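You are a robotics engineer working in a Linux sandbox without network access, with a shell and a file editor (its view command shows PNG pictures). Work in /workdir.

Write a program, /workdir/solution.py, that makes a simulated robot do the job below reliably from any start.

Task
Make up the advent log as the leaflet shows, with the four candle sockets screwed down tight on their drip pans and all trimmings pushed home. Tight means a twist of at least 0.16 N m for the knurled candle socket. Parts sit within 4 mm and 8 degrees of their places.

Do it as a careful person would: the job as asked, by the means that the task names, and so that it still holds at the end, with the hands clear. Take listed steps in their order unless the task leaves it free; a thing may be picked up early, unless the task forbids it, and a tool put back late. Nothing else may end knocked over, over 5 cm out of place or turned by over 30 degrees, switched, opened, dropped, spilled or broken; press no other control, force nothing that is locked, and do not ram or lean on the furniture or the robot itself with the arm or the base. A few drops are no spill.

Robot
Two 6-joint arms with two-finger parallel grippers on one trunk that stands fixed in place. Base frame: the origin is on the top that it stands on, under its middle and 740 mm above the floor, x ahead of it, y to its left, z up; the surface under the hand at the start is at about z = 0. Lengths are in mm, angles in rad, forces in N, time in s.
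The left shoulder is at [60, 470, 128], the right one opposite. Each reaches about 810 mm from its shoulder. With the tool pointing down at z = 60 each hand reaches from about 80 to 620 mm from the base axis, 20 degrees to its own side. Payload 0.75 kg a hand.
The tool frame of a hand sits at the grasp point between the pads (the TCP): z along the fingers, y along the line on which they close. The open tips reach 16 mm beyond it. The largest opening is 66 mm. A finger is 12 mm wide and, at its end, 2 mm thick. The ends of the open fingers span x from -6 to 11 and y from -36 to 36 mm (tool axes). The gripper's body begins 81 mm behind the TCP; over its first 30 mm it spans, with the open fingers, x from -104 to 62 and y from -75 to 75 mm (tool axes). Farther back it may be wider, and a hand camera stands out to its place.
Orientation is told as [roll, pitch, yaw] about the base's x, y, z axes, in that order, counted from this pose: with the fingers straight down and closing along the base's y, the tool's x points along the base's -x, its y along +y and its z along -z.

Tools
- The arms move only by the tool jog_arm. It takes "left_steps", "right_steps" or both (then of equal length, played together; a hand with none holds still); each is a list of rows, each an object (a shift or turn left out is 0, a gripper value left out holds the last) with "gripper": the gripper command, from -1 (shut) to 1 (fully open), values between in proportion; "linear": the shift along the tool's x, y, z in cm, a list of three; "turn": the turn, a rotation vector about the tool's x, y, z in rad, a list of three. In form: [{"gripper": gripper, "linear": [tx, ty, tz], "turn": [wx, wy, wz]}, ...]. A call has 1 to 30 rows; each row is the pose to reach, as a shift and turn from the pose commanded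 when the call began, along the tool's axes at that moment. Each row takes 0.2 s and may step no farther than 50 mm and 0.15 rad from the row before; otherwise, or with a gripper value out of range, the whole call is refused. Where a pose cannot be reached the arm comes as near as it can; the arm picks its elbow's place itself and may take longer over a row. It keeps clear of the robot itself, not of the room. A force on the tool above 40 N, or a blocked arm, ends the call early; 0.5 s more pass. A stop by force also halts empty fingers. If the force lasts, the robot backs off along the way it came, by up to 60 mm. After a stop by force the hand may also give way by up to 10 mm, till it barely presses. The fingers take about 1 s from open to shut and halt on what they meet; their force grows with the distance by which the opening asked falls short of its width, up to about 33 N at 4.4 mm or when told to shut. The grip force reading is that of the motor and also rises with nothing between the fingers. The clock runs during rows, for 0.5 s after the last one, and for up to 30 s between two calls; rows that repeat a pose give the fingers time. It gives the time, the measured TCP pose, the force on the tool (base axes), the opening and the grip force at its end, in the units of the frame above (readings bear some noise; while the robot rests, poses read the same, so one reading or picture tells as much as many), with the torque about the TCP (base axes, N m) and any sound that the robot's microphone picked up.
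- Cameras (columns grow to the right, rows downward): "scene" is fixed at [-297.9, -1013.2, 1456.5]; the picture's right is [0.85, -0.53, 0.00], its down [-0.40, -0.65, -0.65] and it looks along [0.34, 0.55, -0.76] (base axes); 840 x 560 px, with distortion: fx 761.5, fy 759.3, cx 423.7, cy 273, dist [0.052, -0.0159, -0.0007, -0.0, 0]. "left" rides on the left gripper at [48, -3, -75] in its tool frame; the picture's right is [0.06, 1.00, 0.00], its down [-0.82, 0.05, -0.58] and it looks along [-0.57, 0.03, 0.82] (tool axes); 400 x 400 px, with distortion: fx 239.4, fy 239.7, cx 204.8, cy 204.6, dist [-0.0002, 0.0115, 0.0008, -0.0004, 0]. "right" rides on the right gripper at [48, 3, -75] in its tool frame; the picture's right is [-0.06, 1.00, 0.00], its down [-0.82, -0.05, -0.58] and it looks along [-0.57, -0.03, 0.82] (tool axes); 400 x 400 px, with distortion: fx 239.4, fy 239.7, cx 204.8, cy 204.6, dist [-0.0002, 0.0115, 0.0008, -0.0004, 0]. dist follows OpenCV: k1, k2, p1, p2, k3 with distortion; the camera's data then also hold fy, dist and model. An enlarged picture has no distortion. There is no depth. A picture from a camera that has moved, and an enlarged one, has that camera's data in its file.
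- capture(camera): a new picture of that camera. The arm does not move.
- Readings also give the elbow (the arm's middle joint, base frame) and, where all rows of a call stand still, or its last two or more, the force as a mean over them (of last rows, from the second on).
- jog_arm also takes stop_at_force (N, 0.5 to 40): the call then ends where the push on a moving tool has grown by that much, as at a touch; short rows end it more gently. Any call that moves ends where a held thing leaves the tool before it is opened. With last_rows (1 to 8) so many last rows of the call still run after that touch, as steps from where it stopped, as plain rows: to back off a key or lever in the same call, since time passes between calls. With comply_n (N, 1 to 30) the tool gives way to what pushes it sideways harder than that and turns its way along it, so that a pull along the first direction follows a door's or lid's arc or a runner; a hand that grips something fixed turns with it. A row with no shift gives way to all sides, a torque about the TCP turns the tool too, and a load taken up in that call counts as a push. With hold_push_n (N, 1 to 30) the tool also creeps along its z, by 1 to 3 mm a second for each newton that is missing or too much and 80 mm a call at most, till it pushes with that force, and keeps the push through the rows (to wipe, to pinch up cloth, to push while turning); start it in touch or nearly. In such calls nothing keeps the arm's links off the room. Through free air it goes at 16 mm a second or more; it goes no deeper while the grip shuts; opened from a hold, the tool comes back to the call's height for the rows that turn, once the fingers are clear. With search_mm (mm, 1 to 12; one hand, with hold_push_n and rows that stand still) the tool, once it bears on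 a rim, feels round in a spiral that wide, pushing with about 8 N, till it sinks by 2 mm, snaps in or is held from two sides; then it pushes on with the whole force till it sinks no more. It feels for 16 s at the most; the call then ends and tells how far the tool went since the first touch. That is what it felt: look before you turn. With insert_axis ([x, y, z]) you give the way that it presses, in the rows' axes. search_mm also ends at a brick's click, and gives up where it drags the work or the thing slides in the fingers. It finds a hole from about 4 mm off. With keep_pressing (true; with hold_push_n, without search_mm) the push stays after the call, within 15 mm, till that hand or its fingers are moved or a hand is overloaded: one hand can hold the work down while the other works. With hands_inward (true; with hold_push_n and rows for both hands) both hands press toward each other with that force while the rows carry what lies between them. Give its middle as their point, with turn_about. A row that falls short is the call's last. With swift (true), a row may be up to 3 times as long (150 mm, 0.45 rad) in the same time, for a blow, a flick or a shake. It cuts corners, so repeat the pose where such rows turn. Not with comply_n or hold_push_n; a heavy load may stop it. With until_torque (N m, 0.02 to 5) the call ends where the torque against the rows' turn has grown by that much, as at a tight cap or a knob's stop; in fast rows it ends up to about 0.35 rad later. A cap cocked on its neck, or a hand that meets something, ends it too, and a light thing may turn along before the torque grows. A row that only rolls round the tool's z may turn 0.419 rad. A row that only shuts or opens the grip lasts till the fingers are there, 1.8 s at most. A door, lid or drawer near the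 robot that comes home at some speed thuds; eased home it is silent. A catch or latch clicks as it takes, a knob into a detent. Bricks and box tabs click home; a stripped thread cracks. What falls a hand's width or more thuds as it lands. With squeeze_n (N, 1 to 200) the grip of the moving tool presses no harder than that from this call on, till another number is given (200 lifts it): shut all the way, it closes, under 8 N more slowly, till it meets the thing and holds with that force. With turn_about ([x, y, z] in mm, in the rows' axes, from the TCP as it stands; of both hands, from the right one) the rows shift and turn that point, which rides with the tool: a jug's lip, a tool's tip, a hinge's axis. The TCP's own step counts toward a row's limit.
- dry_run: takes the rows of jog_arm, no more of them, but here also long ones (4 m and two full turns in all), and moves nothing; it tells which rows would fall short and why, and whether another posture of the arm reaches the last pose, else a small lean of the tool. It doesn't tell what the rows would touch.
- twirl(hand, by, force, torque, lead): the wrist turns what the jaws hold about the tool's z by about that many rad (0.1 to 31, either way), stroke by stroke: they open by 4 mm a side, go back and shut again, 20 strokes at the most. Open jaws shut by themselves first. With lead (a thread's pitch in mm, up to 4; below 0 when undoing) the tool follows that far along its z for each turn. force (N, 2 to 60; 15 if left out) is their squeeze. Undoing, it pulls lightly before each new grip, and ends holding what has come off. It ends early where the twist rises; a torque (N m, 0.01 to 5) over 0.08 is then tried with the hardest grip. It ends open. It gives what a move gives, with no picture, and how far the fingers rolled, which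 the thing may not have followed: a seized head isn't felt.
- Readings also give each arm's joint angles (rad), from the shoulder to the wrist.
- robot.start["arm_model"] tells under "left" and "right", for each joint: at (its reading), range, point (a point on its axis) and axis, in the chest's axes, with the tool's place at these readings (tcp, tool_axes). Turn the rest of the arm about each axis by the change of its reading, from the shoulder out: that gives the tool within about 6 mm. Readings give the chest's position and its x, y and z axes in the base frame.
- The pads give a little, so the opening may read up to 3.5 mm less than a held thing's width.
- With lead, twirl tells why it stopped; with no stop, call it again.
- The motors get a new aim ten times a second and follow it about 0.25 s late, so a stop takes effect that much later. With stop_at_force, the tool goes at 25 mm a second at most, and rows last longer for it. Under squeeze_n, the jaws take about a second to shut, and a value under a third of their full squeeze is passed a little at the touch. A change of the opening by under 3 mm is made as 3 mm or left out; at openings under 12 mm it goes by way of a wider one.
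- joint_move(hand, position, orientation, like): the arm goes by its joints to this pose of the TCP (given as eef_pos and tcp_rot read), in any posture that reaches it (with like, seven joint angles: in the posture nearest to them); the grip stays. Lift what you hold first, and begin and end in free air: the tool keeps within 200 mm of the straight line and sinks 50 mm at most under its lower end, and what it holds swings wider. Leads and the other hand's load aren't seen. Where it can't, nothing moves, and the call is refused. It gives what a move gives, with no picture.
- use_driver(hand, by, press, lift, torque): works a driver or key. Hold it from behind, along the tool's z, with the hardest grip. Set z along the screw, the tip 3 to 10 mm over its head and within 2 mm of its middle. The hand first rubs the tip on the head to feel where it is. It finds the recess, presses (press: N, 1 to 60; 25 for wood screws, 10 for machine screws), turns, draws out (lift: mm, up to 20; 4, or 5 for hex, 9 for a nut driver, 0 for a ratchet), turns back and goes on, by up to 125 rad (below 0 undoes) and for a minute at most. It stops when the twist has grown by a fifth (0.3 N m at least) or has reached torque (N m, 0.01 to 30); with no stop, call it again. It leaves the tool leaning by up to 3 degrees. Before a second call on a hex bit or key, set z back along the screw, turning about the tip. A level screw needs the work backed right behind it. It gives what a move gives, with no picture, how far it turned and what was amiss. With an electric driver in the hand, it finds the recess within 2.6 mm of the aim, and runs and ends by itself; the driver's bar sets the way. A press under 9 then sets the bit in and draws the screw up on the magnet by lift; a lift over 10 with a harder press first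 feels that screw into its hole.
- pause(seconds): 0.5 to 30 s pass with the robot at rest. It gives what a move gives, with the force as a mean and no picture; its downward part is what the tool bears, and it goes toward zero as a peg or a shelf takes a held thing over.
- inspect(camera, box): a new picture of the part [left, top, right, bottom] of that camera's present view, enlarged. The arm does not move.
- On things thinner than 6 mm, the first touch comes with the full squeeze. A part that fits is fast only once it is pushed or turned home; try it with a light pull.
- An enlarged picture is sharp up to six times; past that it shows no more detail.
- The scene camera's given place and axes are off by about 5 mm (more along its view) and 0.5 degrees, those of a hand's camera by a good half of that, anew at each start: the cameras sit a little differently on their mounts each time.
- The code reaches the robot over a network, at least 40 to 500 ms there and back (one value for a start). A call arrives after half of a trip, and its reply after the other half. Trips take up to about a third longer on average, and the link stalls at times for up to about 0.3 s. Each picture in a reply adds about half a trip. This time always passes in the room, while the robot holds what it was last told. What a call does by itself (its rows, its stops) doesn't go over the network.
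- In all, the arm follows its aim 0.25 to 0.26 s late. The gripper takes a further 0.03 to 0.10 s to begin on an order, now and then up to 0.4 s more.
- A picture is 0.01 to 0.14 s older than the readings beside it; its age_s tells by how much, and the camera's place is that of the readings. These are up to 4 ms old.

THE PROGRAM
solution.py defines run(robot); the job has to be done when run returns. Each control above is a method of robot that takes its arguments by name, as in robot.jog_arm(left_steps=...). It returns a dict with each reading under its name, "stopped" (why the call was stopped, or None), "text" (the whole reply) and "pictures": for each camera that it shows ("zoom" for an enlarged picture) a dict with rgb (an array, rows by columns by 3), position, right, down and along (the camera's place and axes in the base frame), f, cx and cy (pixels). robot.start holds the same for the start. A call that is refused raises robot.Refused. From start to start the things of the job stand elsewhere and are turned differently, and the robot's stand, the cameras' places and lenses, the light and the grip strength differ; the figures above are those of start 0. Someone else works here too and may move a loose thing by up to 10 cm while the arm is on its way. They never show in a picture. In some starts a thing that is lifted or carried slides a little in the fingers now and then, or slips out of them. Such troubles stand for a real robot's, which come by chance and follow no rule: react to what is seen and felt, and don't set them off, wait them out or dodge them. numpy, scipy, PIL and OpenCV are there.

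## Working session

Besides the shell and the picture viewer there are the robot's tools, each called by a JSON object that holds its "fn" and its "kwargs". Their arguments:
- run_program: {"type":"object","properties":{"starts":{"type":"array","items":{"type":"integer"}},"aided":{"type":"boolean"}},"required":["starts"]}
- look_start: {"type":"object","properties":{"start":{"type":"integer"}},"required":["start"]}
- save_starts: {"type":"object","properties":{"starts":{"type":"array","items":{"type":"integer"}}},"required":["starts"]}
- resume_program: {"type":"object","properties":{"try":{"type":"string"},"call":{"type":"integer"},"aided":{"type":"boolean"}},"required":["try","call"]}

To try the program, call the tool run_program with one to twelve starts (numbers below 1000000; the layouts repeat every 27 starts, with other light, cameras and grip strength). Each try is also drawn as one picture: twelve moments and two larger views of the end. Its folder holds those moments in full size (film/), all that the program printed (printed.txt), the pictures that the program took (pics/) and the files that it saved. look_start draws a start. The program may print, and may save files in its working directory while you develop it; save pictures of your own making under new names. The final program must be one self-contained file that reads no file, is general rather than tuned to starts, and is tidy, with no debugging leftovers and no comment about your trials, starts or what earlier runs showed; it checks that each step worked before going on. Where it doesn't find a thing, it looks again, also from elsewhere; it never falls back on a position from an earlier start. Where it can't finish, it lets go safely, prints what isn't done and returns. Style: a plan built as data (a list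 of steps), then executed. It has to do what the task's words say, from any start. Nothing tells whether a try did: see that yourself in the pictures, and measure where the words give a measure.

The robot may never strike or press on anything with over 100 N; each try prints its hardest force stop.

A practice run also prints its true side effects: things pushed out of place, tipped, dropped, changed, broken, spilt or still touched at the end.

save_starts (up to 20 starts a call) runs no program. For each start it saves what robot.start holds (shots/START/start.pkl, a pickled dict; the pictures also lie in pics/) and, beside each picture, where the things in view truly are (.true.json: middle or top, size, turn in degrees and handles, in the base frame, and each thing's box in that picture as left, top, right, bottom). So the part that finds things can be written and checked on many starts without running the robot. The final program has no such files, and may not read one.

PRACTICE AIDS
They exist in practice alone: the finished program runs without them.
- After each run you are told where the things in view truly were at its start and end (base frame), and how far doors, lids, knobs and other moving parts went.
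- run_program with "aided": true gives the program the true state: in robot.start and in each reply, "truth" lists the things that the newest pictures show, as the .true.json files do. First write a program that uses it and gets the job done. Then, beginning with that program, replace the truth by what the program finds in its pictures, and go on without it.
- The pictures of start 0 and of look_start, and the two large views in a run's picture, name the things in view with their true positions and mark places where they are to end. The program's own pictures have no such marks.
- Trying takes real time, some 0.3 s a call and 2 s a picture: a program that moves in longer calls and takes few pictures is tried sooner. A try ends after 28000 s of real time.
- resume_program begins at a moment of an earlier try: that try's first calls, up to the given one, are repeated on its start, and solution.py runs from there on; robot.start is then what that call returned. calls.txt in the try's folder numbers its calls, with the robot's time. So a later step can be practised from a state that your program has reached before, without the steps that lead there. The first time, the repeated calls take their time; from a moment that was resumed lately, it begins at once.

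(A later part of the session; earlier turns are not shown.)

```bash
cd /workdir && cat src/b_solids.py src/g_world.py src/h_grasp.py
```

```text
# ------------------------------------------------------------------ solids

class Solid:
    """A convex body: its corners, and the planes that bound it."""

    def __init__(self, corners, planes=None):
        self.corners = np.asarray(corners, float)
        self.planes = np.unique(ConvexHull(self.corners).equations.round(4), axis=0) if planes is None else planes
        self.low, self.high = self.corners.min(0), self.corners.max(0)

    def at(self, pose):
        return Solid(apply(pose, self.corners), self.planes @ inverse(pose))

    def distance(self, points):
        return (points @ self.planes[:, :3].T + self.planes[:, 3]).max(-1)

    def hides(self, points, eyes, margin=0.0):
        """Which lines from the points to the eyes pass through the body."""
        start = points @ self.planes[:, :3].T + self.planes[:, 3] - margin
        rate = (eyes - points) @ self.planes[:, :3].T
        with np.errstate(divide="ignore", invalid="ignore"):
            crossing = -start / rate
        enter = np.where(rate < 0, crossing, 0).max(-1)
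        return np.maximum(enter, 0) < np.minimum(np.where(rate >= 0, crossing, 1).min(-1), 1)


def block(low, high):
    return Solid(list(itertools.product(*zip(low, high))))


def rings(profile, count):
    """Points of a body of revolution, from (height, radius) pairs."""
    angles = np.linspace(0, 2 * np.pi, count, endpoint=False)
    return np.concatenate([np.stack([r * np.cos(angles), r * np.sin(angles), np.full(count, float(z))], 1)
                           for z, r in profile])


def fill(low, high, radius):
    """Balls (x, y, z, radius) that fill a box."""
    axes = [np.linspace(a + radius, b - radius, max(2, math.ceil((b - a) / radius / 1.6))) if b - a > 2.01 * radius
            else [(a + b) / 2] for a, b in zip(low, high)]
    return np.array([[*centre, 1.1 * radius] for centre in itertools.product(*axes)])


FINGER_SECTIONS = np.array([[16, -3, 9, 0, 2.5], [-40, -28, 26, 4, 23], [-53, -33, 28, 5, 25], [-78, -25, 20, 5, 25]])
BODY_BOXES = (((-32, -75, -100), (14, 75, -76), 12), ((-40, -22, -225), (22, 22, -98), 22),
              ((-115, -32, -135), (-50, 32, -90), 16), ((14, -10, -95), (62, 10, -73), 10))


def finger_balls():
    balls, z = [], 16.0
    while z > -70:
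        left, right, inner, outer = (np.interp(-z, -FINGER_SECTIONS[:, 0], column) for column in FINGER_SECTIONS.T[1:])
        radius = max((outer - inner) / 2, 1.6)
        balls.append(fill((left, inner, z - 2 * radius), (right, inner + 2 * radius, z), radius))
        z -= 1.5 * radius
    return np.concatenate(balls)


FINGER_BALLS = finger_balls()
BODY_BALLS = np.concatenate([fill(*box) for box in BODY_BOXES])
FINGERS = [Solid([(x, side * y, z) for z, *sizes in FINGER_SECTIONS for x in sizes[:2] for y in sizes[2:]])
           for side in (1, -1)]
BODY = [block(low, high) for low, high, _ in BODY_BOXES]
FOREARM = Solid(rings([(-40, 36), (340, 36)], 8))
FINGER_SIDES = np.repeat([1, -1, 0], [len(FINGER_BALLS), len(FINGER_BALLS), len(BODY_BALLS)])


def hand_balls(gap):
    finger = FINGER_BALLS + (0, gap / 2, 0, 0)
    return np.concatenate([finger, finger * (1, -1, 1, 1), BODY_BALLS])


def finger_solids(tool, gap):
    return [finger.at(tool @ frame(position=Y * side * gap / 2)) for finger, side in zip(FINGERS, (1, -1))]


def clearance(points, radii, solids, limit=30.0):
    """The least gap between each set of balls and the solids, up to a limit."""
    gaps = np.full(points.shape[:-2], limit).reshape(-1)
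    radii = np.broadcast_to(radii, points.shape[:-1]).ravel()
    count, points = points.shape[-2], points.reshape(-1, 3)
    bottoms = points[:, 2] - radii - limit
    for solid in solids:
        near = np.flatnonzero(bottoms < solid.high[2])
        for k in (1, 0):
            middle, half = (solid.high[k] + solid.low[k]) / 2, (solid.high[k] - solid.low[k]) / 2
            near = near[np.abs(points[near, k] - middle) < half + radii[near] + limit]
        if len(near):
            np.minimum.at(gaps, near // count, solid.distance(points[near]) - radii[near])
    return gaps


def hidden(points, eyes, solids, margin=0.0):
    points, eyes = np.broadcast_arrays(points, eyes)
    low, high = np.minimum(points, eyes).min(0), np.maximum(points, eyes).max(0)
    result = np.zeros(len(points), bool)
    for solid in solids:
        if np.all(solid.low - margin < high) and np.all(solid.high + margin > low):
            result |= solid.hides(points, eyes, margin)
    return result


def camera_pose(eye, target, top, raised=0.0):
    """A camera at `eye` that shows `target` so many rad above the picture's middle."""
    along = unit(np.subtract(target, eye))
    down = -unit(top - along * np.sum(along * top, -1)[..., None])
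    return frame(np.stack([np.cross(down, along), down, along], -1) @ turn(X * -raised), eye)


# ------------------------------------------------------------ the work table

STUDS = np.array([[6.7, y, 0] for y in (-150, -50, 50, 150)], float)
STUD_HEIGHT = 12.0
BOARD_PEGS = np.array([[x, y, 18] for x in (-102, -34, 34, 102) for y in (-62, 0)], float)
TRIMMINGS = (TREE, STAR, CONE, BAUBLE, FLOWER)
LOG = block((-76, -201, -LOG_HEIGHT), (76, 201, 0))
POST = Solid(rings([(0, 3), (STUD_HEIGHT, 3)], 6))
HOME = {PAN: (0.0, STUD_HEIGHT), SOCKET: (2.0, STUD_HEIGHT - 2.0), CANDLE: (17.0, 20.0),
        **{kind: (-18.0, 18.0) for kind in TRIMMINGS}}


@dataclass(eq=False)
class Site:
    """A place for a part: `point` is where its foot ends, `entry` how far above that it meets the mouth."""
    point: np.ndarray
    entry: float = 0.0
    tilt: float = 0.0
    final: bool = False
    yaw: float = 0.0
    cost: float = 0.0

    @property
    def mouth(self):
        return self.point + Z * self.entry

    def holds(self, part, slack):
        """Whether a part stands straight in this place, at most so many mm too high."""
        x, y, z = part.foot + Z * part.bias - self.point
        return math.hypot(x, y) < 7 and z < slack and part.tilt < 0.12


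class World:
    """What is known of the things on the table."""

    def __init__(self, log):
        self.log, self.parts = log, []
        self.fixtures = {}

    def fixed(self):
        y = self.log[1, 3]
        solids = FIXTURES + [LOG.at(self.log), block((205, y - 750, 0), (525, y - 424, 32)),
                             block((235, y - 720, 0), (490, y - 445, 80)), block((285, y + 460, 0), (490, y + 700, 55))]
        if not self.fixtures:
            return solids + [block((180, y + 220, 0), (540, y + 460, 110)), block((180, y - 440, 0), (540, y - 200, 105)),
                             Solid([(x, y + side, z) for side in (-250, 250)
                                    for x, z in ((490, 0), (745, 0), (625, 275), (745, 275))])]
        return solids + [solid for part in self.fixtures.values() for solid in part.solids]

    def solids(self, *without):
        posts = [*apply(self.log, STUDS)]
        if self.fixtures:
            posts += [*apply(self.fixtures[LEFT_BOARD].pose, BOARD_PEGS)]
        return (self.fixed() + [POST.at(frame(position=point)) for point in posts]
                + [solid for part in self.parts if part not in without for solid in part.solids])

    def holes(self, *without):
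        """The mouths of the log's empty holes."""
        feet = np.array([part.foot for part in self.parts if part not in without] + [np.zeros(3)])
        holes = apply(self.log, LOG_HOLES)
        return holes[norm(holes[:, None] - Z * 15 - feet).min(1) > 12]

    def move_log(self, change):
        """The log has been shifted, and with it all that stands on it."""
        for part in self.parts:
            if LOG.at(self.log).distance(part.foot) < 25 and part.middle[2] > LOG_HEIGHT:
                part.pose = change @ part.pose
        self.log = change @ self.log

    def home(self, kind, x, y):
        height, entry = HOME[kind]
        return Site(apply(self.log, (x, y, height)), entry, final=True,
                    yaw=math.atan2(self.log[1, 1], self.log[0, 1]))

    def stands(self, part, goal):
        """Free places where a part can be put down to be taken anew."""
        kind, y = part.kind, self.log[1, 3]
        table = [np.array([x, y + dy, 0.0]) for x in (160, 200, 240) for dy in range(-160, 161, 40)]
        ledge = [apply(self.log, (-54, dy, 0)) for dy in (-125, -75, -25, 25, 75, 125)]
        sites = []
        if kind in TRIMMINGS:
            sites += [Site(mouth - Z * 11, 11.0) for mouth in self.holes(part)]
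        elif kind is PAN:
            sites += [Site(point) for point in table]
        else:
            sites += [Site(point, cost=0.8 * (kind is CANDLE)) for point in ledge + table]
        if kind is CANDLE:
            sites += [Site(other.foot + Z * 19, 16.0) for other in self.parts if other.kind is SOCKET and other.home]
        if kind is not PAN and part.tilt > 0.3:
            sites += [Site(point, tilt=rad(kind.rests[kind is not SOCKET]), cost=0.3) for point in table]
        bodies = [solid for other in self.parts if other is not part for solid in other.solids]
        free = []
        for site in sites:
            reach = max(kind.middle[2], 30) + 15 if site.tilt else norm(kind.corners[:, :2]).max() + 5
            column = site.mouth + np.outer([12, 30, 50], Z) + Z * 6 * (site.entry > 0)
            here = norm((part.foot - site.point)[:2]) < 8 or (site.tilt and norm((part.middle - site.point)[:2]) < 30)
            if not here and clearance(column[None], reach, bodies)[0] > -6 * (kind is CANDLE and site.entry > 0):
                free.append(site)
        return free

    def settle(self, part):
        """Set a lying part right on what bears it, and note how much higher it was seen."""
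        part.bias = 0.0
        if part.tilt > 0.3 or part.kind in (PAN, SOCKET):
            corners = apply(part.pose, part.kind.corners)
            heights = np.arange(-8, 8.1, 0.5)
            gaps = clearance(corners + heights[:, None, None] * Z, 0.0, self.fixed())
            if gaps.min() < 0 < gaps.max():
                part.bias = -heights[np.argmax(gaps > 0)]
                part.pose = shifted(part.pose, -Z * part.bias)


# ----------------------------------------------------------------- grasping

FINGER_MIDDLE = 3.0
SPINS = frame(turn(np.outer(np.arange(32) * np.pi / 16, Z)))
BACK_OFF = 60.0


@dataclass
class Grasps:
    """Ways to hold one kind of part: tool poses in its axes, with their widths, pitches and costs."""
    tools: np.ndarray
    widths: np.ndarray
    pitches: np.ndarray
    costs: np.ndarray
    best: np.ndarray


@functools.cache
def grasps_of(kind):
    rows = []
    for rank, (height, width) in enumerate(kind.grips):
        across = turn(Z * np.pi / 2 * (kind is STAR and rank > 0))
        for pitch, (depth, cost) in itertools.product(rad(np.arange(-112.5, 113, 7.5)), ((3, 0), (7.5, 0.1), (11, 0.25))):
            middle = 0.0 if kind is SOCKET and abs(pitch) < 0.01 else FINGER_MIDDLE
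            tool = frame(across @ turn(Y * pitch) @ DOWN, Z * height) @ frame(position=(-middle, 0, -depth))
            shut, wide = hand_balls(width + 3), hand_balls(width + 6)
            way = tool @ frame(position=np.outer((-10, -20, -35), Z))
            if min(clearance(apply(tool, shut[:, :3])[None], shut[:, 3], kind.solids)[0],
                   clearance(apply(way, wide[:, :3]), wide[:, 3], kind.solids).min()) > 0:
                rows.append((tool, width, pitch, cost + 0.35 * abs(pitch) + (0.0, 0.6, 1.0, 1.2)[rank], rank == 0))
    return Grasps(*map(np.array, zip(*rows)))


def resting_poses(part):
    """A part's pose, and those that look the same."""
    if part.kind is STAR:
        return part.pose @ SPINS[::16]
    level = unit(np.cross(Z, part.axis)) if part.tilt > 0.02 else unit(np.cross(part.axis, X))
    return frame(np.stack([np.cross(level, part.axis), level, part.axis], 1), part.foot) @ SPINS


def site_poses(kind, site):
    if site.tilt:
        poses = frame(turn(Y * site.tilt)) @ frame(turn(Z * np.pi / 2 * (kind is STAR))) @ SPINS[::16]
        poses = shifted(poses, -apply(poses[0], kind.middle) * (1, 1, 0) + Z * (1 - apply(poses[0], kind.corners)[:, 2].min()))
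        return shifted((SPINS[::2, None] @ poses).reshape(-1, 4, 4), site.point)
    return frame(turn(Z * site.yaw), site.point) @ SPINS[::16 if site.final and kind is STAR else 1]


def awkwardness(q):
    """The cost of a posture: stretched, near a singular wrist or near the limits."""
    return (1.5 * ramp(q[:, 2], 1.0, 0.4) ** 2 + 0.6 * ramp(np.abs(q[:, 4]), 0.7, 0.25) + 0.15 * np.abs(q[:, 3])
            + 0.02 * np.abs(q[:, 5]))


@dataclass
class Stance:
    """An arm at a part: the cost, the joint angles, the part's pose (from the site, if any) and how wide the fingers open."""
    cost: float
    q: np.ndarray
    pose: np.ndarray
    opening: float


def stances(arm, kind, poses, allowed, solids, origin=0.0):
    """For each allowed grasp that the arm can take on one of the poses, the best stance."""
    grasps = grasps_of(kind)
    k, j = (index.ravel() for index in np.meshgrid(np.arange(len(poses)), np.flatnonzero(allowed)))
    tools = poses[k] @ grasps.tools[j]
    steep = np.flatnonzero((tools[:, 2, 2] < 0.02) & (np.abs(tools[:, 2, 1]) < 0.65))
    index, q = solve_all(arm, tools[steep], 0.12)
    index = steep[index]
    back = frame(position=-Z * BACK_OFF)
    for way in (tools @ back, shifted(tools, Z * 70)):
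        far = arm.chain.solve(way[index], q)
        good = arm.chain.within_limits(far, 0.08) & (far[:, 2] > 0.35) & (np.abs(far - q).max(1) < 0.9)
        index, q = index[good], q[good]
    tools, k, j = tools[index], k[index], j[index]
    solids = [solid for solid in solids if solid.distance(poses[0, :3, 3]) < 260]
    cost = awkwardness(q) + 0.25 * (1 + tools[:, 2, 2]) + 0.8 * np.abs(tools[:, 2, 1])

    def room(chosen, gaps, moved):
        points = apply(moved, hand_balls(0)[:, :3])
        points += moved[:, None, :3, 1] * FINGER_SIDES[:, None] * gaps[:, None, None] / 2
        return clearance(points, hand_balls(0)[:, 3], solids, 10.0) if chosen.any() else np.zeros(0)

    best = {}
    for margin, penalty in ((7.0, 0.0), (4.5, 0.25), (2.5, 0.7)):
        gaps = np.minimum(grasps.widths[j] + 2 * margin, OPEN)
        known = np.array([best[i].cost if i in best else np.inf for i in range(len(grasps.costs))])
        alive, least = cost + penalty < known[j], np.full(len(j), 10.0)
        for moved, spare in ((tools, -7), (shifted(tools, Z * 7), 0), (shifted(tools, Z * 35), 0),
                             (tools @ frame(position=-Z * 25), 0), (tools @ back, 4)):
            gap = room(alive, gaps[alive], moved[alive])
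            least[alive] = np.minimum(least[alive], np.where(gap > 0.3, 10, gap - 1) if spare < 0 else gap - spare)
            alive &= least > -1.5
        total = cost + penalty + 0.7 * (1 - least / 10) ** 2 + 0.8 * ramp(least, 3, -1.5) * 2
        for i in np.flatnonzero(alive):
            if j[i] not in best or total[i] < best[j[i]].cost:
                best[j[i]] = Stance(total[i], q[i], shifted(poses[k[i]], -origin), gaps[i])
    return best


@dataclass
class Hop:
    """One pick and place."""
    cost: float
    arm: Arm
    grasp: int
    pick: Stance
    place: Stance
    site: Site


STEEPEST = {PAN: 0.3, SOCKET: 0.01, CANDLE: 0.8}


def plan_hop(arms, world, part, goal, shunned=()):
    """The next hop on a part's best way to its goal, or None."""
    kind, solids, grasps = part.kind, world.solids(part), grasps_of(part.kind)
    everything = np.ones(len(grasps.costs), bool)
    final = grasps.best & (np.abs(grasps.pitches) < STEEPEST.get(kind, 0.55))
    starts = {arm: stances(arm, kind, resting_poses(part), everything, solids) for arm in arms}
    ends = {arm: stances(arm, kind, site_poses(kind, goal), final, solids, goal.point) for arm in arms}

    def among(table):
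        return np.isin(np.arange(len(everything)), list(table))

    def join(picks, places, site):
        hops = [Hop(grasps.costs[j] + picks[arm][j].cost + places[arm][j].cost + site.cost
                    + sum(1.0 for other, used in shunned if other is arm and abs(used - j) < 4),
                    arm, j, picks[arm][j], places[arm][j], site)
                for arm in arms for j in picks[arm] if j in places[arm]]
        return min(hops, key=lambda hop: hop.cost, default=None)

    def lower(site):
        return 1.0 + site.cost + norm((site.point - goal.point)[:2]) / 500 + 2.0 * (site.tilt > 0)

    best = join(starts, ends, goal)
    if best and goal.holds(part, goal.entry - 3):
        return best
    least = best.cost if best else np.inf
    floor = min((grasps.costs[j] + stance.cost for arm in arms for j, stance in starts[arm].items()), default=np.inf)
    for site in sorted(world.stands(part, goal), key=lower):
        if lower(site) + floor + 0.6 >= least:
            break
        poses = site_poses(kind, site)
        first = join(starts, {arm: stances(arm, kind, poses, among(starts[arm]), solids, site.point)
                              for arm in arms}, site)
        if first is None:
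            continue
        second = None if site.tilt else join(
            {arm: stances(arm, kind, poses, among(ends[arm]), solids) for arm in arms}, ends, goal)
        total = lower(site) - site.cost + first.cost + (second.cost if second else 2.5)
        if total < least:
            best, least = first, total
    return best
```

```bash
cd /workdir && cat src/j_work.py src/k_plan.py
```

```text
# ------------------------------------------------------------------ working

HOVER = 9.0
ROUNDS, TRIES, STROKES = 2, 8, 10
PUSH = 25
TWIST = 0.28
ASIDE = np.r_[np.zeros((3, 3)), 1.2 * dome([0], 5)[[0, 2, 4, 1, 3]]]
WIGGLE = dome([0], 8)
PADS = frame(position=(FINGER_MIDDLE, 0, 7))


class Worker(Looker):
    """Picks the parts and puts them in their places."""

    def fit_all(self, jobs):
        """Do jobs whose order is free, and come back to those that fail; gives those that are left."""
        for _ in range(ROUNDS):
            jobs = [job for job in jobs if not self.fit_part(*job)]
        return jobs

    def fit_part(self, kind, x, y):
        """Bring a part of this kind to its place on the log, in as many hops as it takes; tells whether it is there."""
        say('JOB', kind.name, x, y) #dev
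        part, shunned, fastened = None, [], False
        for _ in range(TRIES):
            try:
                if part not in self.world.parts:
                    part, shunned, fastened = self.choose(kind, self.world.home(kind, x, y)), [], False
                if not self.sight(part):
                    self.search(kind, part.middle)
                    continue
                goal = self.world.home(kind, x, y)
                say(' home?', part.foot + Z * part.bias - goal.point, 'tilt %.1f' % np.degrees(part.tilt)) if fastened else 0 #dev
                if fastened and goal.holds(part, 6.0):
                    part.home = True
                    return True
                hop, fastened = plan_hop(self.arms, self.world, part, goal, shunned), False
                if hop is None:
                    say(' NO HOP') #dev
                    return False
                say(' hop', hop.arm.name, 'pitch %.0f w %.0f cost %.1f' % (np.degrees(grasps_of(kind).pitches[hop.grasp]), grasps_of(kind).widths[hop.grasp], hop.cost), hop.site.point, hop.site.tilt, 'final' * hop.site.final) #dev
                shunned.append((hop.arm, hop.grasp))
                self.make_hop(part, hop, goal.holds(part, goal.entry - 3))
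                shunned, fastened = [], hop.site.final
            except Trouble as why:
                say(' TROUBLE', why) #dev
                self.recover()
        return False

    def make_hop(self, part, hop, seated):
        """Take a part to a site and, if that is its last one, fasten it. What is seated already is not lifted."""
        arm, site = hop.arm, hop.site
        self.grasp(part, hop)
        if not (seated and site.final):
            self.lift(arm)
            self.place(arm, site, hop.place)
        try:
            self.robot.tag = 'place ' + part.kind.name #dev
            if site.final and part.kind is SOCKET:
                self.screw(arm)
            elif site.final and part.kind is not PAN:
                self.push_home(arm, site)
        finally:
            self.let_go(arm, hop.place.opening)
            part.pose = shifted(hop.place.pose, site.point)
        self.park(arm.partner)

    def choose(self, kind, goal):
        def loose():
            return [part for part in self.world.parts if part.kind is kind and not part.home]

        if not loose():
            self.search(kind)
        if not loose():
            raise Trouble(f"no {kind.name} to be seen")
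        return min(loose(), key=lambda part: norm(part.middle - goal.point))

    def grasp(self, part, hop):
        """Look at a part from just before it, and close the fingers on it."""
        arm, kind, grasps = hop.arm, part.kind, grasps_of(part.kind)
        self.robot.tag = 'pick ' + kind.name #dev
        planned = Part(kind, shifted(hop.pick.pose, Z * part.bias))
        tool, back = planned.pose @ grasps.tools[hop.grasp], frame(position=-Z * BACK_OFF)
        self.park(arm.partner)
        arm.fingers(hop.pick.opening)
        self.come_to(arm, tool @ back, hop.pick.q)
        view = arm.look(planned.middle, 60)
        scene = view, in_the_way(view, planned.middle, self.world.solids(part))
        seen = fit(planned, [scene], (7, 5, 3, 2, 1.5), (5, 5, 1.5, 1e-3, 1e-3, 0.05), 1.5, 0.2)
        shift = seen.middle - planned.middle
        say('  pre', shift, 'q %.2f' % seen.quality, 'bias %.1f' % part.bias); self.robot.note([view], seen) #dev
        if seen.quality < 0.6 * LEAST_QUALITY[kind]:
            raise Trouble(f"the {kind.name} is not where it was")
        tool = seen.pose @ grasps.tools[hop.grasp]
        arm.glide(tool @ frame(position=-Z * 22))
        arm.glide(tool, step=4.0, free=False, stop_at_force=18)
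        miss = arm.pose[:3, 3] - tool[:3, 3]
        arm.relax()
        width, gap = grasps.widths[hop.grasp], arm.fingers(0)
        arm.width = width
        say('  grip miss', miss, 'gap', gap, 'of', width, 'F', arm.force) #dev
        if not max(width - 6, 1.5) < gap < width + 4:
            raise Trouble(f"the fingers missed the {kind.name}")
        arm.held, arm.grip = part, inverse(arm.pose) @ seen.pose
        arm.grip[1, 3] = inverse(grasps.tools[hop.grasp])[1, 3]

    def lift(self, arm):
        start = arm.pose
        arm.glide(shifted(start, Z * 26), step=4.0, free=False)
        say('  lifted', arm.pose[:3, 3] - start[:3, 3], 'gap', arm.gap, 'F', arm.force) #dev
        arm.glide(shifted(start, Z * 65), free=False)
        self.feel(arm)

    def feel(self, arm):
        """Make sure by the opening that the part is still in the fingers."""
        if arm.gap < 0.3 * arm.width:
            name, arm.held = arm.held.kind.name, None
            raise Trouble(f"the {name} has slipped out of the fingers")

    def observe(self, arm, site):
        """Have the other hand look how the held part stands to the site; gives by how much that is news (mm)."""
        part, world = arm.held, self.world
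        self.robot.tag = 'observe ' + part.kind.name #dev
        arm.relax()
        marks = [part.middle] if part.kind is PAN else [site.mouth + Z * 3, site.mouth + Z * 14]
        elevations = (42, 33, 52, 25) if part.kind is PAN else (27, 20, 35, 44, 52)
        views = list(self.look_twice(arm.partner, site.mouth + Z * 20, elevations, 85, marks, [part], 210))
        pans = [other for other in world.parts if other.kind is PAN and norm(other.foot - site.point) < 25]
        if part.kind is CANDLE and pans:
            marks = [pan_in(view, pans[0], self.obstacles(arm.partner, pans[0])) for view in views]
        else:
            marks = [holes_in(view, world.holes(part), self.obstacles(arm.partner)) for view in views]
        change = self.register(views, marks, site.mouth)
        if site.mouth[2] > LOG_HEIGHT / 2:
            site.point = apply(change, site.point)
        part.pose = arm.pose @ arm.grip
        scenes = []
        for view in views:
            view.pose = arm.pose @ inverse(view.partner) @ view.pose
            scenes.append((view, in_the_way(view, part.middle, self.obstacles(arm.partner, part))))
        self.feel(arm)
        seen = self.fit_held(arm, scenes, (0,) if part.kind is CANDLE and part.foot[2] < site.mouth[2] else (0, -7, 7))
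        say('  observe', brief(seen), 'foot change', seen.foot - part.foot, 'axis change %.1f' % np.degrees(angle_between(seen.axis, part.axis)), 'at', seen.foot - site.mouth); self.robot.note(views, seen) #dev
        news = norm(seen.foot - part.foot) + 40 * angle_between(seen.axis, part.axis)
        arm.grip, part.pose = inverse(arm.pose) @ seen.pose, seen.pose
        return news

    def fit_held(self, arm, scenes, slides):
        """Fit the held part, which may have swivelled or slid between the pads."""
        kind, axes, tries = arm.held.kind, arm.pose[:3, :3], []
        for angle, slide in itertools.product(rad([0, -12, 12, -26, 26, -42, 42]), slides):
            grip = PADS @ frame(turn(Y * angle)) @ inverse(PADS) @ arm.grip @ frame(position=Z * slide)
            part = fit(Part(kind, arm.pose @ grip), scenes, (6, 4, 3, 2), (5, 2, 5, 0.07, 0.15, 0.07), 2.0, 0.5, axes)
            tries.append((part.score - 4 * abs(angle) - 0.15 * abs(slide), part))
        best = max(tries, key=lambda entry: entry[0])[1]
        return fit(best, scenes, (2, 1.5, 1.2, 1.2), (3, 2, 3, 0.04, 0.06, 0.04), 1.0, 0.3, axes)

    def place(self, arm, site, stance):
        def tool(height, aside=0.0):
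            """The tool's pose with the part's foot so high over the mouth."""
            return shifted(stance.pose, site.mouth + Z * height + aside) @ inverse(arm.grip)

        self.come_to(arm, tool(HOVER + 5), stance.q)
        self.feel(arm)
        if site.tilt:
            arm.glide(tool(-3), step=2.0, free=False)
        else:
            self.enter(arm, site, tool)

    def enter(self, arm, site, tool):
        """Line the held part up over the site and lower it until it is seen to have gone in."""
        part = arm.held
        for aside in ASIDE:
            for _ in range(3):
                if self.observe(arm, site) < 8:
                    break
                self.check_room(arm, tool(HOVER))
                arm.glide(tool(HOVER + 10), tool(HOVER))
            self.robot.tag = 'place ' + part.kind.name #dev
            self.check_room(arm, tool(-site.entry))
            for _ in range(5):
                arm.glide(tool(HOVER + 4, aside), tool(3.0, aside), step=3.0)
                say('  over', part.foot - site.mouth - aside) #dev
                if norm((part.foot - site.mouth - aside)[:2]) < (0.8 if site.entry else 3):
                    break
            if not site.entry:
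                arm.glide(tool(-3, aside), step=1.5, free=False)
                return
            spiral = [tool(-3 - i / 6, aside + WIGGLE[i % 8] * min(2.5, 1 + i / 4)) for i in range(16)]
            arm.glide(tool(-3, aside), *spiral, tool(-6, aside), step=1.2, free=False)
            say('  probe', aside, part.foot - site.mouth, 'F', arm.force, 'gap', arm.gap) #dev
            if part.kind is not SOCKET and (part.foot - site.mouth)[2] < -3.5:
                arm.glide(tool(-10, (part.foot - site.mouth) * (1, 1, 0)), step=1.5, free=False)
                say('  deeper', part.foot - site.mouth, 'F', arm.force, 'gap', arm.gap) #dev
            self.feel(arm)
            self.observe(arm, site)
            x, y, z = part.foot - site.mouth
            if math.hypot(x, y) < (6 if part.kind in TRIMMINGS else 3) and z < {PAN: -7, SOCKET: -3}.get(part.kind, -5):
                return
            arm.glide(shifted(arm.pose, Z * (HOVER + 3 - z)), step=3.0, free=False)
        raise Trouble(f"the {part.kind.name} finds no way in")

    def check_room(self, arm, tool):
        q = arm.chain.solve(tool, arm.true_angles())
        if not (arm.chain.within_limits(q, 0.03) and room_for(arm, q, self.world.solids(arm.held))[0] > -4):
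            raise Trouble(f"the {arm.held.kind.name} sits too askew in the fingers")

    def push_home(self, arm, site):
        """Push the held part down, harder and harder, until it sinks no more."""
        part, force = arm.held, 8
        upright = turn_onto(part.axis, Z) @ part.pose[:3, :3]
        for _ in range(10):
            start = part.foot.copy()
            try:
                arm.press(frame(upright, (*site.point[:2], start[2] - 3)) @ inverse(arm.grip), start, force)
            except Trouble:
                say('  press stopped', extra(arm.reply)) #dev
                if force < PUSH / 2:
                    raise
                return
            sunk = (start - part.foot)[2]
            say('  press', force, part.foot - site.point, 'F', arm.force, 'gap', arm.gap, 'click' * ('click' in arm.reply['text'])) #dev
            if (sunk < 1 and arm.force[2] > PUSH - 3) or norm(arm.force) > 30 or (part.foot - site.point)[2] < -3:
                return
            force += np.clip(PUSH - arm.force[2], -3, 7) * (sunk < 3)

    def screw(self, arm):
        """Run a socket down its thread, stroke by stroke, until it takes the twist."""
        arm.relax()
        self.park(arm.partner)
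        low, high, stops = arm.chain.low[5] + 0.3, arm.chain.high[5] - 0.8, 0
        p0 = arm.pose[:3, 3] #dev
        for _ in range(STROKES):
            if not arm.roll_to(high, 0.12, until_torque=0.1):
                twist, stops = self.tighten(arm), stops + 1
                if twist > TWIST - 0.03 * stops:
                    return
            say('  stroke', 'T %.2f' % arm.twist, arm.pose[:3, 3] - p0, 'gap', arm.gap) #dev
            if stops > 3:
                break
            arm.fingers(arm.width + 10)
            arm.roll_to(low)
            if abs(arm.fingers(0) - arm.width) > 5:
                raise Trouble("the fingers have lost the socket")
        raise Trouble("the socket does not get tight")

    def tighten(self, arm):
        """Turn on in small steps until the twist is reached or the pads roll off; gives the highest twist."""
        start, twists = arm.pose[:3, 3], [0.0, 0.0]
        for _ in range(12):
            arm.roll_to(arm.aim[5] + 0.02)
            twists.append(arm.twist)
            twist = np.convolve(twists, np.ones(3) / 3).max()
            if twist > TWIST or norm(arm.pose[:3, 3] - start) > 2.5:
                break
        say('  tighten', np.array(twists[2:]) * 100, arm.pose[:3, 3] - start, 'gap', arm.gap, 'CRACK' * ('crack' in arm.reply['text'])) #dev
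        arm.relax()
        return twist

    def let_go(self, arm, opening):
        arm.relax()
        arm.held = None
        arm.fingers(opening)
        back = -arm.pose[:3, 2] * BACK_OFF
        arm.withdraw(back, (back + Z * BACK_OFF) / 2, Z * BACK_OFF, back / 2, Z * BACK_OFF / 2)

    def put_down(self, arm):
        """Lay what an arm holds on a free spot of the table, as low as the grip lets it."""
        part, solids = arm.held, self.obstacles(arm)
        arm.withdraw(Z * 40, Z * 20)
        leans = frame(turn(np.outer(rad([0, -20, 20, -35, 35, -50, 50]), Y)) @ DOWN)
        tools = (SPINS[::2, None] @ leans).reshape(-1, 4, 4)
        balls = np.r_[hand_balls(arm.gap + 14), load_of(arm)]
        lowest = (apply(tools, balls[:, :3])[..., 2] - balls[:, 3]).min(1)
        middles = apply(tools @ arm.grip, part.kind.middle)
        spots = np.array([[x, y, 0] for x in (180, 220) for y in range(-160, 201, 40)], float)
        shifts = spots[:, None] - middles * (1, 1, 0) + np.outer(1 - lowest, Z)
        tools = shifted(tools, shifts).reshape(-1, 4, 4)
        index, q = solve_all(arm, tools, 0.2)
        cost = apply(tools[index] @ arm.grip, part.kind.middle)[:, 2] / 10 + awkwardness(q)
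        best = first_clear(arm, q, cost, [solid for solid in solids if solid is not TABLE], 25, load=load_of(arm))
        if best is not None:
            self.come_to(arm, shifted(tools[index[best]], Z * 15), q[best])
            arm.glide(shifted(tools[index[best]], -Z * 2), step=3.0, free=False)
        self.let_go(arm, min(OPEN, arm.gap + 14))

    def recover(self):
        """After a mishap: empty the hands gently and take them out of the way."""
        for arm in sorted(self.arms, key=lambda arm: arm.pose[2, 3] < 200 and arm.gap < OPEN - 3):
            try:
                if arm.held:
                    self.put_down(arm)
                elif arm.pose[2, 3] < 200 and arm.gap < OPEN - 3:
                    self.let_go(arm, min(OPEN, max(arm.gap, arm.width) + 14))
                self.park(arm)
            except Trouble as why:
                say(' RECOVER', why) #dev
                continue


# --------------------------------------------------------------------- plan

BACK_ROW = [(TREE, 50, 100), (STAR, 50, 0), (TREE, 50, -100)]
FRONT_ROW = [(BAUBLE, -50, 178), (CONE, -50, 100), (FLOWER, -50, 0), (CONE, -50, -100), (BAUBLE, -50, -178)]

# The leaflet's steps, each with its jobs: a kind of part and its place on the log.
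PLAN = [
    ("lay the drip pans over the studs", [(PAN, x, y) for x, y, _ in STUDS]),
    ("screw the sockets down tight", [(SOCKET, x, y) for x, y, _ in STUDS]),
    ("push the trimmings home", BACK_ROW + FRONT_ROW),
    ("stand the candles in the sockets", [(CANDLE, x, y) for x, y, _ in STUDS]),
]


def run(robot):
    worker, steps = Worker(robot), list(PLAN)
    try:
        worker.calibrate()
        worker.survey()
        while steps:
            left = worker.fit_all(steps[0][1])
            if left:
                raise Trouble("not in place: " + ", ".join(f"{kind.name} at ({x:.0f}, {y:.0f})" for kind, x, y in left))
            steps.pop(0)
    except Trouble as why:
        print(f"Stopped; {why}. Not done: {'; '.join(title for title, _ in steps)}.")
    worker.recover()
```

```bash
cd /workdir && cat src/i_eyes.py; cat devtools.py st.py d1.py
```

```text
# ------------------------------------------------------- looking and moving

LEAST_QUALITY = {PAN: 0.25, SOCKET: 0.25, CANDLE: 0.22, TREE: 0.17, STAR: 0.25, CONE: 0.13, BAUBLE: 0.25, FLOWER: 0.17}

# For the left arm, with y counted from the log's middle: eye, point on the log, the picture's top, its rise.
CALIBRATION_VIEWS = (
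    ((375, 90, 390), (375, 0), (0, -1), 0.0), ((330, 170, 330), (375, 60), (0.5, -1), 0.0),
    ((300, 100, 340), (375, 40), (1, 0), 0.35), ((260, 40, 300), (375, 30), (-1, 0), 0.35),
    ((400, 230, 300), (375, 40), (0, 1), 0.0), ((370, 150, 260), (375, 100), (-1, -0.6), 0.3),
    ((200, 130, 220), (375, 80), (-1, 0.4), 0.3), ((420, 300, 240), (375, 100), (-0.3, 1), 0.1),
    ((230, 120, 190), (375, 100), (1, 0), 0.3))
SURVEY_POINTS = ((170, 50), (140, 250), (220, 430), (450, 460), (630, 420), (660, 230), (570, 270), (460, 290),
                 (470, 70), (310, 190), (300, 370))


def misses_in(view, points, pixels):
    """How far pixels lie from where the points should show, in mm across the line of sight."""
    depths = apply(inverse(view.pose), points.reshape(-1, 3))[:, 2].reshape(points.shape[:-1] + (1,))
    return (pixels - view.project(points)) * depths / view.f


def holes_in(view, holes, solids):
    """Which of the holes a picture shows, and at which pixels."""
    eye = view.pose[:3, 3]
    dots = dark_dots(view, norm(view.on_level(np.full(2, len(view.rgb) / 2), LOG_HEIGHT) - eye))
    if len(dots):
        dots = dots[~hidden(view.on_level(dots, LOG_HEIGHT + 2), eye, solids)]
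    misses = misses_in(view, holes[:, None], dots)
    hole, dot = np.nonzero(norm(misses) < 25)
    if len(hole):
        misses = misses[hole, dot]
        agreeing = norm(misses[:, None] - misses) < 4
        good = agreeing[np.argmax(agreeing.sum(1) - norm(misses) / 15)]
        hole, dot = hole[good], dot[good]
    return holes[hole], dots[dot]


def pan_in(view, pan, solids):
    """The middle of a pan, and the pixel at which a picture shows it."""
    scenes, axes = [(view, in_the_way(view, pan.middle, solids))], view.pose[:3, :3]
    tries = [fit(Part(PAN, shifted(pan.pose, axes @ shift)), scenes, (7, 5, 3, 2, 1.5, 1.2),
                 (8, 8, 1, 1e-3, 1e-3, 1e-3), 1.5, 0.05, axes) for shift in np.r_[[np.zeros(3)], 7 * dome([0], 4)]]
    seen = max(tries, key=lambda part: part.score)
    say('   pan q %.2f' % seen.quality, seen.foot - pan.foot); REC[0].note([view], seen) #dev
    count = int(seen.quality > 0.22)
    return pan.middle[None][:count], view.project(seen.middle[None])[:count]


class Looker:
    """Moves the arms through free air, and keeps the world up to date with what their cameras see."""

    def __init__(self, robot):
        self.robot = robot; WORKER[:] = [self] #dev
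        self.arms = left, right = [Arm(robot, name) for name in SIDES]
        left.partner, right.partner = right, left
        self.calibration = Calibration(self.arms)
        self.world = World(self.calibration.log)
        self.survey_views, self.refuted = [], []

    def obstacles(self, arm, *without):
        return self.world.solids(arm.held, *without) + arm_solids(arm.partner)

    def move(self, arm, q):
        for point in route(arm, q, self.obstacles(arm), load_of(arm)):
            if effort(point, arm.true_angles()) > 0.05:
                arm.swing(point)

    def park(self, arm):
        self.move(arm, arm.chain.solve(frame(DOWN, (250, 470 * arm.side, 300))))

    def come_to(self, arm, tool, like):
        """Go to a pose among the things by way of a roomy one above it."""
        q = [like]
        for height in range(0, 101, 10):
            above = arm.chain.solve(shifted(tool, Z * height), q[-1])
            if not arm.chain.within_limits(above, 0.04) or (height and np.abs(above - q[-1]).max() > 0.3):
                break
            q.append(above)
        if len(q) < 2:
            raise Trouble(f"the {arm.name} arm cannot reach there")
        q = np.array(q[min(2, len(q) - 1):])
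        self.move(arm, q[np.argmax(room_for(arm, q, self.obstacles(arm), load=load_of(arm), limit=24.0))])
        arm.glide(tool)

    def nearest_arm(self, point):
        return min(self.arms, key=lambda arm: norm(arm.chain.shoulder - point))

    def clear_views(self, arm, target, elevations, distance, marks=None, without=()):
        """The best clear posture for each place from which the camera sees the target: angles, lines, costs."""
        q, eyes = viewpoints(arm, target, dome(elevations), distance * np.array([0.85, 1.0, 1.25, 1.55]),
                             self.obstacles(arm, *without), marks)
        cost = (1.5 * np.abs(np.log(norm(eyes - target) / distance)) + 0.12 * effort(q, arm.true_angles())
                + 1.5 * ramp(q[:, 2], 0.85, 0.4) ** 2)
        order = np.argsort(cost)[:900]
        order = order[room_for(arm, q[order], self.obstacles(arm), limit=23.0) >= 22]
        cost[order] += 0.02 * (60 - room_for(arm, q[order], arm_solids(arm.partner), limit=60.0))
        order = order[np.argsort(cost[order])]
        if not len(order):
            raise Trouble(f"the {arm.name} arm finds no place to look from")
        lines = unit(eyes[order] - target)
        first = np.unique(lines.round(2) + 0.0, axis=0, return_index=True)[1]
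        return q[order[first]], lines[first], cost[order[first]]

    def look_down(self, arm, target, wish=Z):
        q, lines, cost = self.clear_views(arm, target, (88, 75, 62, 50, 38), 320)
        self.move(arm, q[np.argmin(cost + 3 * angle_between(lines, wish))])
        return arm.look()

    def look_twice(self, arm, target, elevations, radius, marks=None, without=(), distance=190):
        """Two enlarged pictures of a place from well apart; the first elevation is the best."""
        q, lines, cost = self.clear_views(arm, target, elevations, distance, marks, without)
        cost = cost + 1.2 * np.abs(np.arcsin(lines[:, 2]) - rad(elevations[0]))
        apart = norm(np.cross(lines[:, None], lines))
        pairs = 1.02 * cost[:, None] + cost + 1 / (apart + 0.02) + 0.1 * effort(q[:, None], q)
        for i in np.unravel_index(np.argmin(pairs), pairs.shape):
            self.move(arm, q[i])
            view = arm.look(target, radius)
            view.partner = arm.partner.pose
            yield view

    def register(self, views, marks, near):
        """Follow the log by the marks that pictures show, then shift each picture to agree with it at `near`.

        `marks` holds points of the log and their pixels for each picture. Gives the log's change of pose.
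        """
        def change_of(values):
            return flat(*(near[:2] + values[:2]), values[2]) @ flat(*-near[:2], 0)

        def misses(values):
            return [misses_in(view, apply(change_of(values), points), pixels) for view, (points, pixels) in zip(views, marks)]

        values = least_squares(lambda values: np.r_[np.concatenate(misses(values)).ravel(), values / (10, 10, 0.01)],
                               np.zeros(3), loss="soft_l1").x
        if norm(values * (1, 1, 150)) < 2:
            values = np.zeros(3)
        say('   reg', values[:2], '%.2f' % np.degrees(values[2]), [m.round(1).tolist() for m in misses(values)]) #dev
        for view, (points, _), miss in zip(views, marks, misses(values)):
            if len(points):
                view.pose = shifted(view.pose, -view.pose[:3, :2] @ np.average(miss, 0, 1 / (900 + norm(points - near) ** 2)))
        self.world.move_log(change_of(values))
        return change_of(values)

    def calibrate(self):
        """Learn each arm's errors, and where the log lies, from pictures of the log's holes."""
        for arm in self.arms:
            self.park(arm)
        for arm in self.arms:
            self.robot.tag = 'cal' #dev
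            mirror, views, used = np.array([1, arm.side, 1]), [], 0
            for eye, point, top, rise in CALIBRATION_VIEWS:
                middle = Y * self.calibration.log[1, 3]
                camera = camera_pose(eye * mirror + middle, (*point, LOG_HEIGHT) * mirror + middle, (*top, 0) * mirror, rise)
                q = arm.chain.solve(shifted(camera, np.outer((0, 25, 50), Y * arm.side)) @ inverse(arm.mount))
                q = q[arm.chain.within_limits(q, 0.03)]
                if len(q):
                    self.move(arm, q[0])
                    views.append(arm.look())
                    used += self.calibration.add(views[-1]) > 0
                    self.world.log = self.calibration.log
            self.park(arm)
            say(arm.name, 'cal', used, np.degrees(arm.zero), arm.mount[:3, 3] - arm.told_mount[:3, 3]) #dev
            if used < 5:
                raise Trouble(f"the {arm.name} camera did not find the log")
            arm.grey = grey_of(views)
            self.survey_views += views

    def scan(self, lean=0.0):
        """Pictures of the whole table, from above or leaning so much toward the robot."""
        views = []
        for arm in self.arms:
            for x, y in SURVEY_POINTS:
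                try:
                    views.append(self.look_down(arm, np.array([x, arm.side * y + self.world.log[1, 3], 10]), Z - lean * X))
                except Trouble:
                    continue
            self.park(arm)
        return views

    def survey(self):
        """Find the boards, the leaflet and all the parts."""
        self.robot.tag = 'survey' #dev
        views = self.scan()
        for view in views:
            self.calibration.add(view)
        views, self.survey_views = views + self.survey_views, []
        for view in views:
            view.place()
            materials(view, view.pose[2, 3])
        for arm in self.arms:
            arm.grey = grey_of([view for view in views if view.arm is arm])
        world, y = self.world, self.calibration.log[1, 3]
        world.log = self.calibration.log
        world.fixtures = {kind: find_fixture(kind, x, y + side, views)
                          for kind, x, side in ((LEFT_BOARD, 364, 345), (RIGHT_BOARD, 364, -323), (LEAFLET, 528, 0))}
        say('log', world.log[:3, 3], np.degrees(world.log[1, 0]), [(f.foot, round(f.quality, 2)) for f in world.fixtures.values()]) #dev
        self.take_stock(STOCK, views, (400, y), (350, 540))

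    def take_stock(self, kinds, views, centre, reach):
        """Add to the world whichever missing parts of these kinds the pictures show."""
        world = self.world
        known = [part for part in world.parts if part.sure]
        found = find_parts(kinds, views, world.fixed(), known, centre, reach)
        for part in found:
            world.settle(part)
        world.parts = sift(found + [part for part in world.parts if not part.sure], known, self.refuted)
        [say(' found', brief(part), 's%.0f' % part.score) for part in found if part in world.parts] #dev

    def search(self, kind, near=None):
        """Look for a missing part: about where it was last seen, then all over the table."""
        self.robot.tag = 'search' #dev
        before = sum(part.kind is kind for part in self.world.parts)
        kinds = [other for other in STOCK if other.colour == kind.colour
                 and sum(part.sure and part.kind is other for part in self.world.parts) < STOCK[other]]
        if near is not None:
            arm = self.nearest_arm(near)
            self.park(arm.partner)
            views = [self.look_down(arm, near * (1, 1, 0) + 70 * side, Z + 0.35 * side) for side in dome([0], 4)]
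            self.take_stock(kinds, views, near[:2], (180, 180))
        for lean in (0.0, 0.6):
            if sum(part.kind is kind for part in self.world.parts) == before:
                for arm in self.arms:
                    self.park(arm)
                self.take_stock(kinds, self.scan(lean), (400, self.world.log[1, 3]), (350, 540))

    def sight(self, part):
        """Look closely at a part and note how it lies, or strike it off; tells whether it is there."""
        self.robot.tag = 'sight ' + part.kind.name #dev
        arm = self.nearest_arm(part.middle)
        self.park(arm.partner)
        elevations = (48, 35, 62, 75, 88) if part.middle[2] > 40 else (60, 35, 48, 75, 88)
        views = list(self.look_twice(arm, part.middle, elevations, 75, without=[part]))
        solids = self.world.solids(part)
        scenes = [(view, in_the_way(view, part.middle, solids + arm_solids(arm.partner))) for view in views]
        seen = max(refine(part, scenes, (8, 6, 4, 3, 2, 1.5)), recognise(part.kind, part.middle, scenes, solids),
                   key=lambda part: credit(part, solids))
        say(' sight', brief(part), '->', brief(seen)); self.robot.note(views, seen) #dev
        if seen.quality < LEAST_QUALITY[part.kind]:
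            self.world.parts.remove(part)
            self.refuted += [part] * (not part.sure)
            return False
        part.pose, part.quality, part.sure = seen.pose, seen.quality, True
        self.world.settle(part)
        return True
import os, pickle, resource, time, traceback
np.set_printoptions(precision=1,suppress=True,linewidth=170)
class Rec:
    def __init__(self,robot):
        self.r=robot;self.start=robot.start;self.Refused=robot.Refused;self.log=[];self.tag=None;self.n=0;self.truth=robot.start.get('truth');self.t=0;self.notes=[];REC.append(self)
    def __getattr__(self,name):
        def f(**k):
            self.n+=1
            try: r=getattr(self.r,name)(**k)
            except self.Refused as e: self.log.append((name,k,str(e),self.tag,self.n));say('REFUSED',name,e);raise
            slim={a:b for a,b in r.items() if a!='truth' or self.n%1==0 and name=='inspect'}
            if r.get('pictures'):
                os.makedirs('raw',exist_ok=True);slim['pictures']={c:dict(p,rgb='raw/%d%s.png'%(self.n,c)) for c,p in r['pictures'].items()}
                for c,p in r['pictures'].items(): cv2.imwrite(slim['pictures'][c]['rgb'],np.asarray(p['rgb']),[16,1])
            self.log.append((name,k,slim,self.tag,self.n));self.truth=r.get('truth',self.truth);self.t=r.get('time_s',self.t);return r
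        return f
    def note(self,views,*parts):
        for v in views:
            im=np.ascontiguousarray(v.rgb[...,::-1]).copy()
            for p in parts:
                for u in outline(p.kind,p.pose,v,[],2.5)[1]: cv2.circle(im,np.round(u*8).astype(int),6,(0,255,0),-1,cv2.LINE_AA,3)
            self.notes.append((self.n,self.tag,cv2.imencode('.jpg',im,[1,80])[1]))
    def save(self): pickle.dump((self.start,self.log),open('rec.pkl','wb'));pickle.dump(self.notes,open('notes.pkl','wb'));pickle.dump((self.start,SNAPS),open('snaps.pkl','wb'))
def run(robot):
    robot=Rec(robot);t=time.time()
    try: dev(robot)
    except BaseException: print(traceback.format_exc()[-1200:])
    robot.save();open('log.txt','w').write('\n'.join(SAID));print('real %.0f s, cpu %.0f, %d MB'%(time.time()-t,time.process_time(),resource.getrusage(0).ru_maxrss/1024))
SAID=[];REC=[]
def say(*a): SAID.append(('%d %ds '%(REC[0].n,REC[0].t) if REC else '')+' '.join(str(x) for x in a))
def brief(p): return '%s %s t%.0f q%.2f'%(p.kind.name,p.middle,np.degrees(p.tilt),p.quality)
def extra(r): return str(r['stopped'])+' | '+' '.join(l for l in r['text'].split('\n') if not l.startswith(('left_','right_','chest','time_s','truth','left joints','right joints')))[:400]
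SNAPS=[];WORKER=[]
def snap(label):
    if WORKER:
        w=WORKER[0];P=w.world.parts
        SNAPS.append(dict(n=REC[0].n,label=label,log=w.world.log,fix=[f.pose for f in w.world.fixtures.values()],cal=w.calibration.values,
          parts=[(p.kind.name,p.pose.copy(),p.quality,p.bias,bool(p.home)) for p in P],
          arms=[(a.q.copy(),a.gap,P.index(a.held) if a.held in P else None,a.grip,a.grey) for a in w.arms]))
_say=say
def say(*a):
    _say(*a)
    if a and isinstance(a[0],str) and a[0].strip() in('hop','TROUBLE','NO HOP','JOB','observe','RECOVER'): snap(SAID[-1])
def rgb_of(path,p):
    return cv2.imread(path+'/'+p['rgb']) if isinstance(p['rgb'],str) else p['rgb']
"load a snapshot into the present library"
from replay import *
import lib
KINDS={k.name:k for k in STOCK}
def state(run,n,label=''):
    start,S=pickle.load(open('runs/%s/snaps.pkl'%run,'rb'));s=[x for x in S if x['n']<=n and label in x['label']][-1]
    w=Worker(Fake(start));w.calibration.use(s['cal']);w.world.log=s['log']
    w.world.fixtures={k:Part(k,p) for k,p in zip((LEFT_BOARD,RIGHT_BOARD,LEAFLET),s['fix'])}
    w.world.parts=[Part(KINDS[k],p,0,q,b,h,h) for k,p,q,b,h in s['parts']]
    for a,(q,gap,held,grip,grey) in zip(w.arms,s['arms']): a.q,a.gap,a.grip,a.grey=q,gap,grip,grey;a.held=None if held is None else w.world.parts[held]
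    w.label=s['label'];return w
def probe(w,robot):
    arm=w.arms[1];w.park(arm);rng=np.random.default_rng(int(w.world.log[0,3]*1000));out=[]
    for gap in (40,):
      arm.fingers(gap);T0=arm.told.tool(arm.aim)
      while len(out)<250:
        az=rng.uniform(-.3,2.0);d=np.array([np.cos(az),np.sin(az),0]);b=rng.uniform(0,7)
        R=turn(np.array([np.cos(b),np.sin(b),0])*rng.uniform(0,1.1))@turn(Z*rng.uniform(0,7))@DOWN
        z=rng.uniform(10,140);T=np.array([frame(R,arm.told.shoulder*(1,1,0)+d*r+Z*z) for r in 290-7*np.arange(29)])
        q=arm.told.solve(T,np.zeros(6))
        if not arm.told.within_limits(q[:20],.1).all() or np.abs(np.diff(q[:20],axis=0)).max()>.3 or abs(q[0,5])>2.7: continue
        try: r=robot.r.dry_run(right_steps=[{"linear":(s[:3,3]/10).tolist(),"turn":turn_vector(s[:3,:3]).tolist()} for s in inverse(T0)@T])['text']
        except Exception as e: r='ERR '+str(e)
        out.append((gap,T,r))
    pickle.dump(out,open('probe.pkl','wb'))
def flower(w,robot):
    arm=w.arms[1];f=[p for p in w.world.parts if p.kind is FLOWER][0];robot.tag='flower'
    for h,yaw in ((41,0),(41,.31),(41,.63),(34,0),(34,.31),(47,0),(47,.31),(28,0)):
        T=frame(turn(Z*(yaw+.6))@DOWN,f.foot+Z*(h+7));arm.fingers(66)
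        w.come_to(arm,shifted(T,Z*40),arm.chain.solve(T));arm.glide(T,step=4.,free=False);arm.relax()
        g=[]
        for s in (3,8,16,200):
            g.append((arm.fingers(0,s),arm.reply['right_gripper_force']))
            if s in(3,200): arm.look(f.middle,45)
        say('flower',h,yaw,g);arm.fingers(66);arm.glide(shifted(T,Z*60));w.sight(f);robot.tag='flower'
def dev(robot):
    w=Worker(robot);w.calibrate();w.survey();bad=[]
    for rounds in range(2):
        for p in list(w.world.parts):
            try:
                if p in w.world.parts and not p.sure and not w.sight(p): bad.append(brief(p));w.search(p.kind,p.middle)
            except Trouble as e: say(' TROUBLE',brief(p),e);bad.append(str(e));w.recover()
    say('JOB');print(len(w.world.parts),'parts',bad)
    f=[p for p in w.world.parts if p.kind is FLOWER]
    if f and f[0].middle[2]>47 and f[0].middle[1]>-345: flower(w,robot)
    if f and f[0].middle[0]>500: probe(w,robot)
    w.recover()
```

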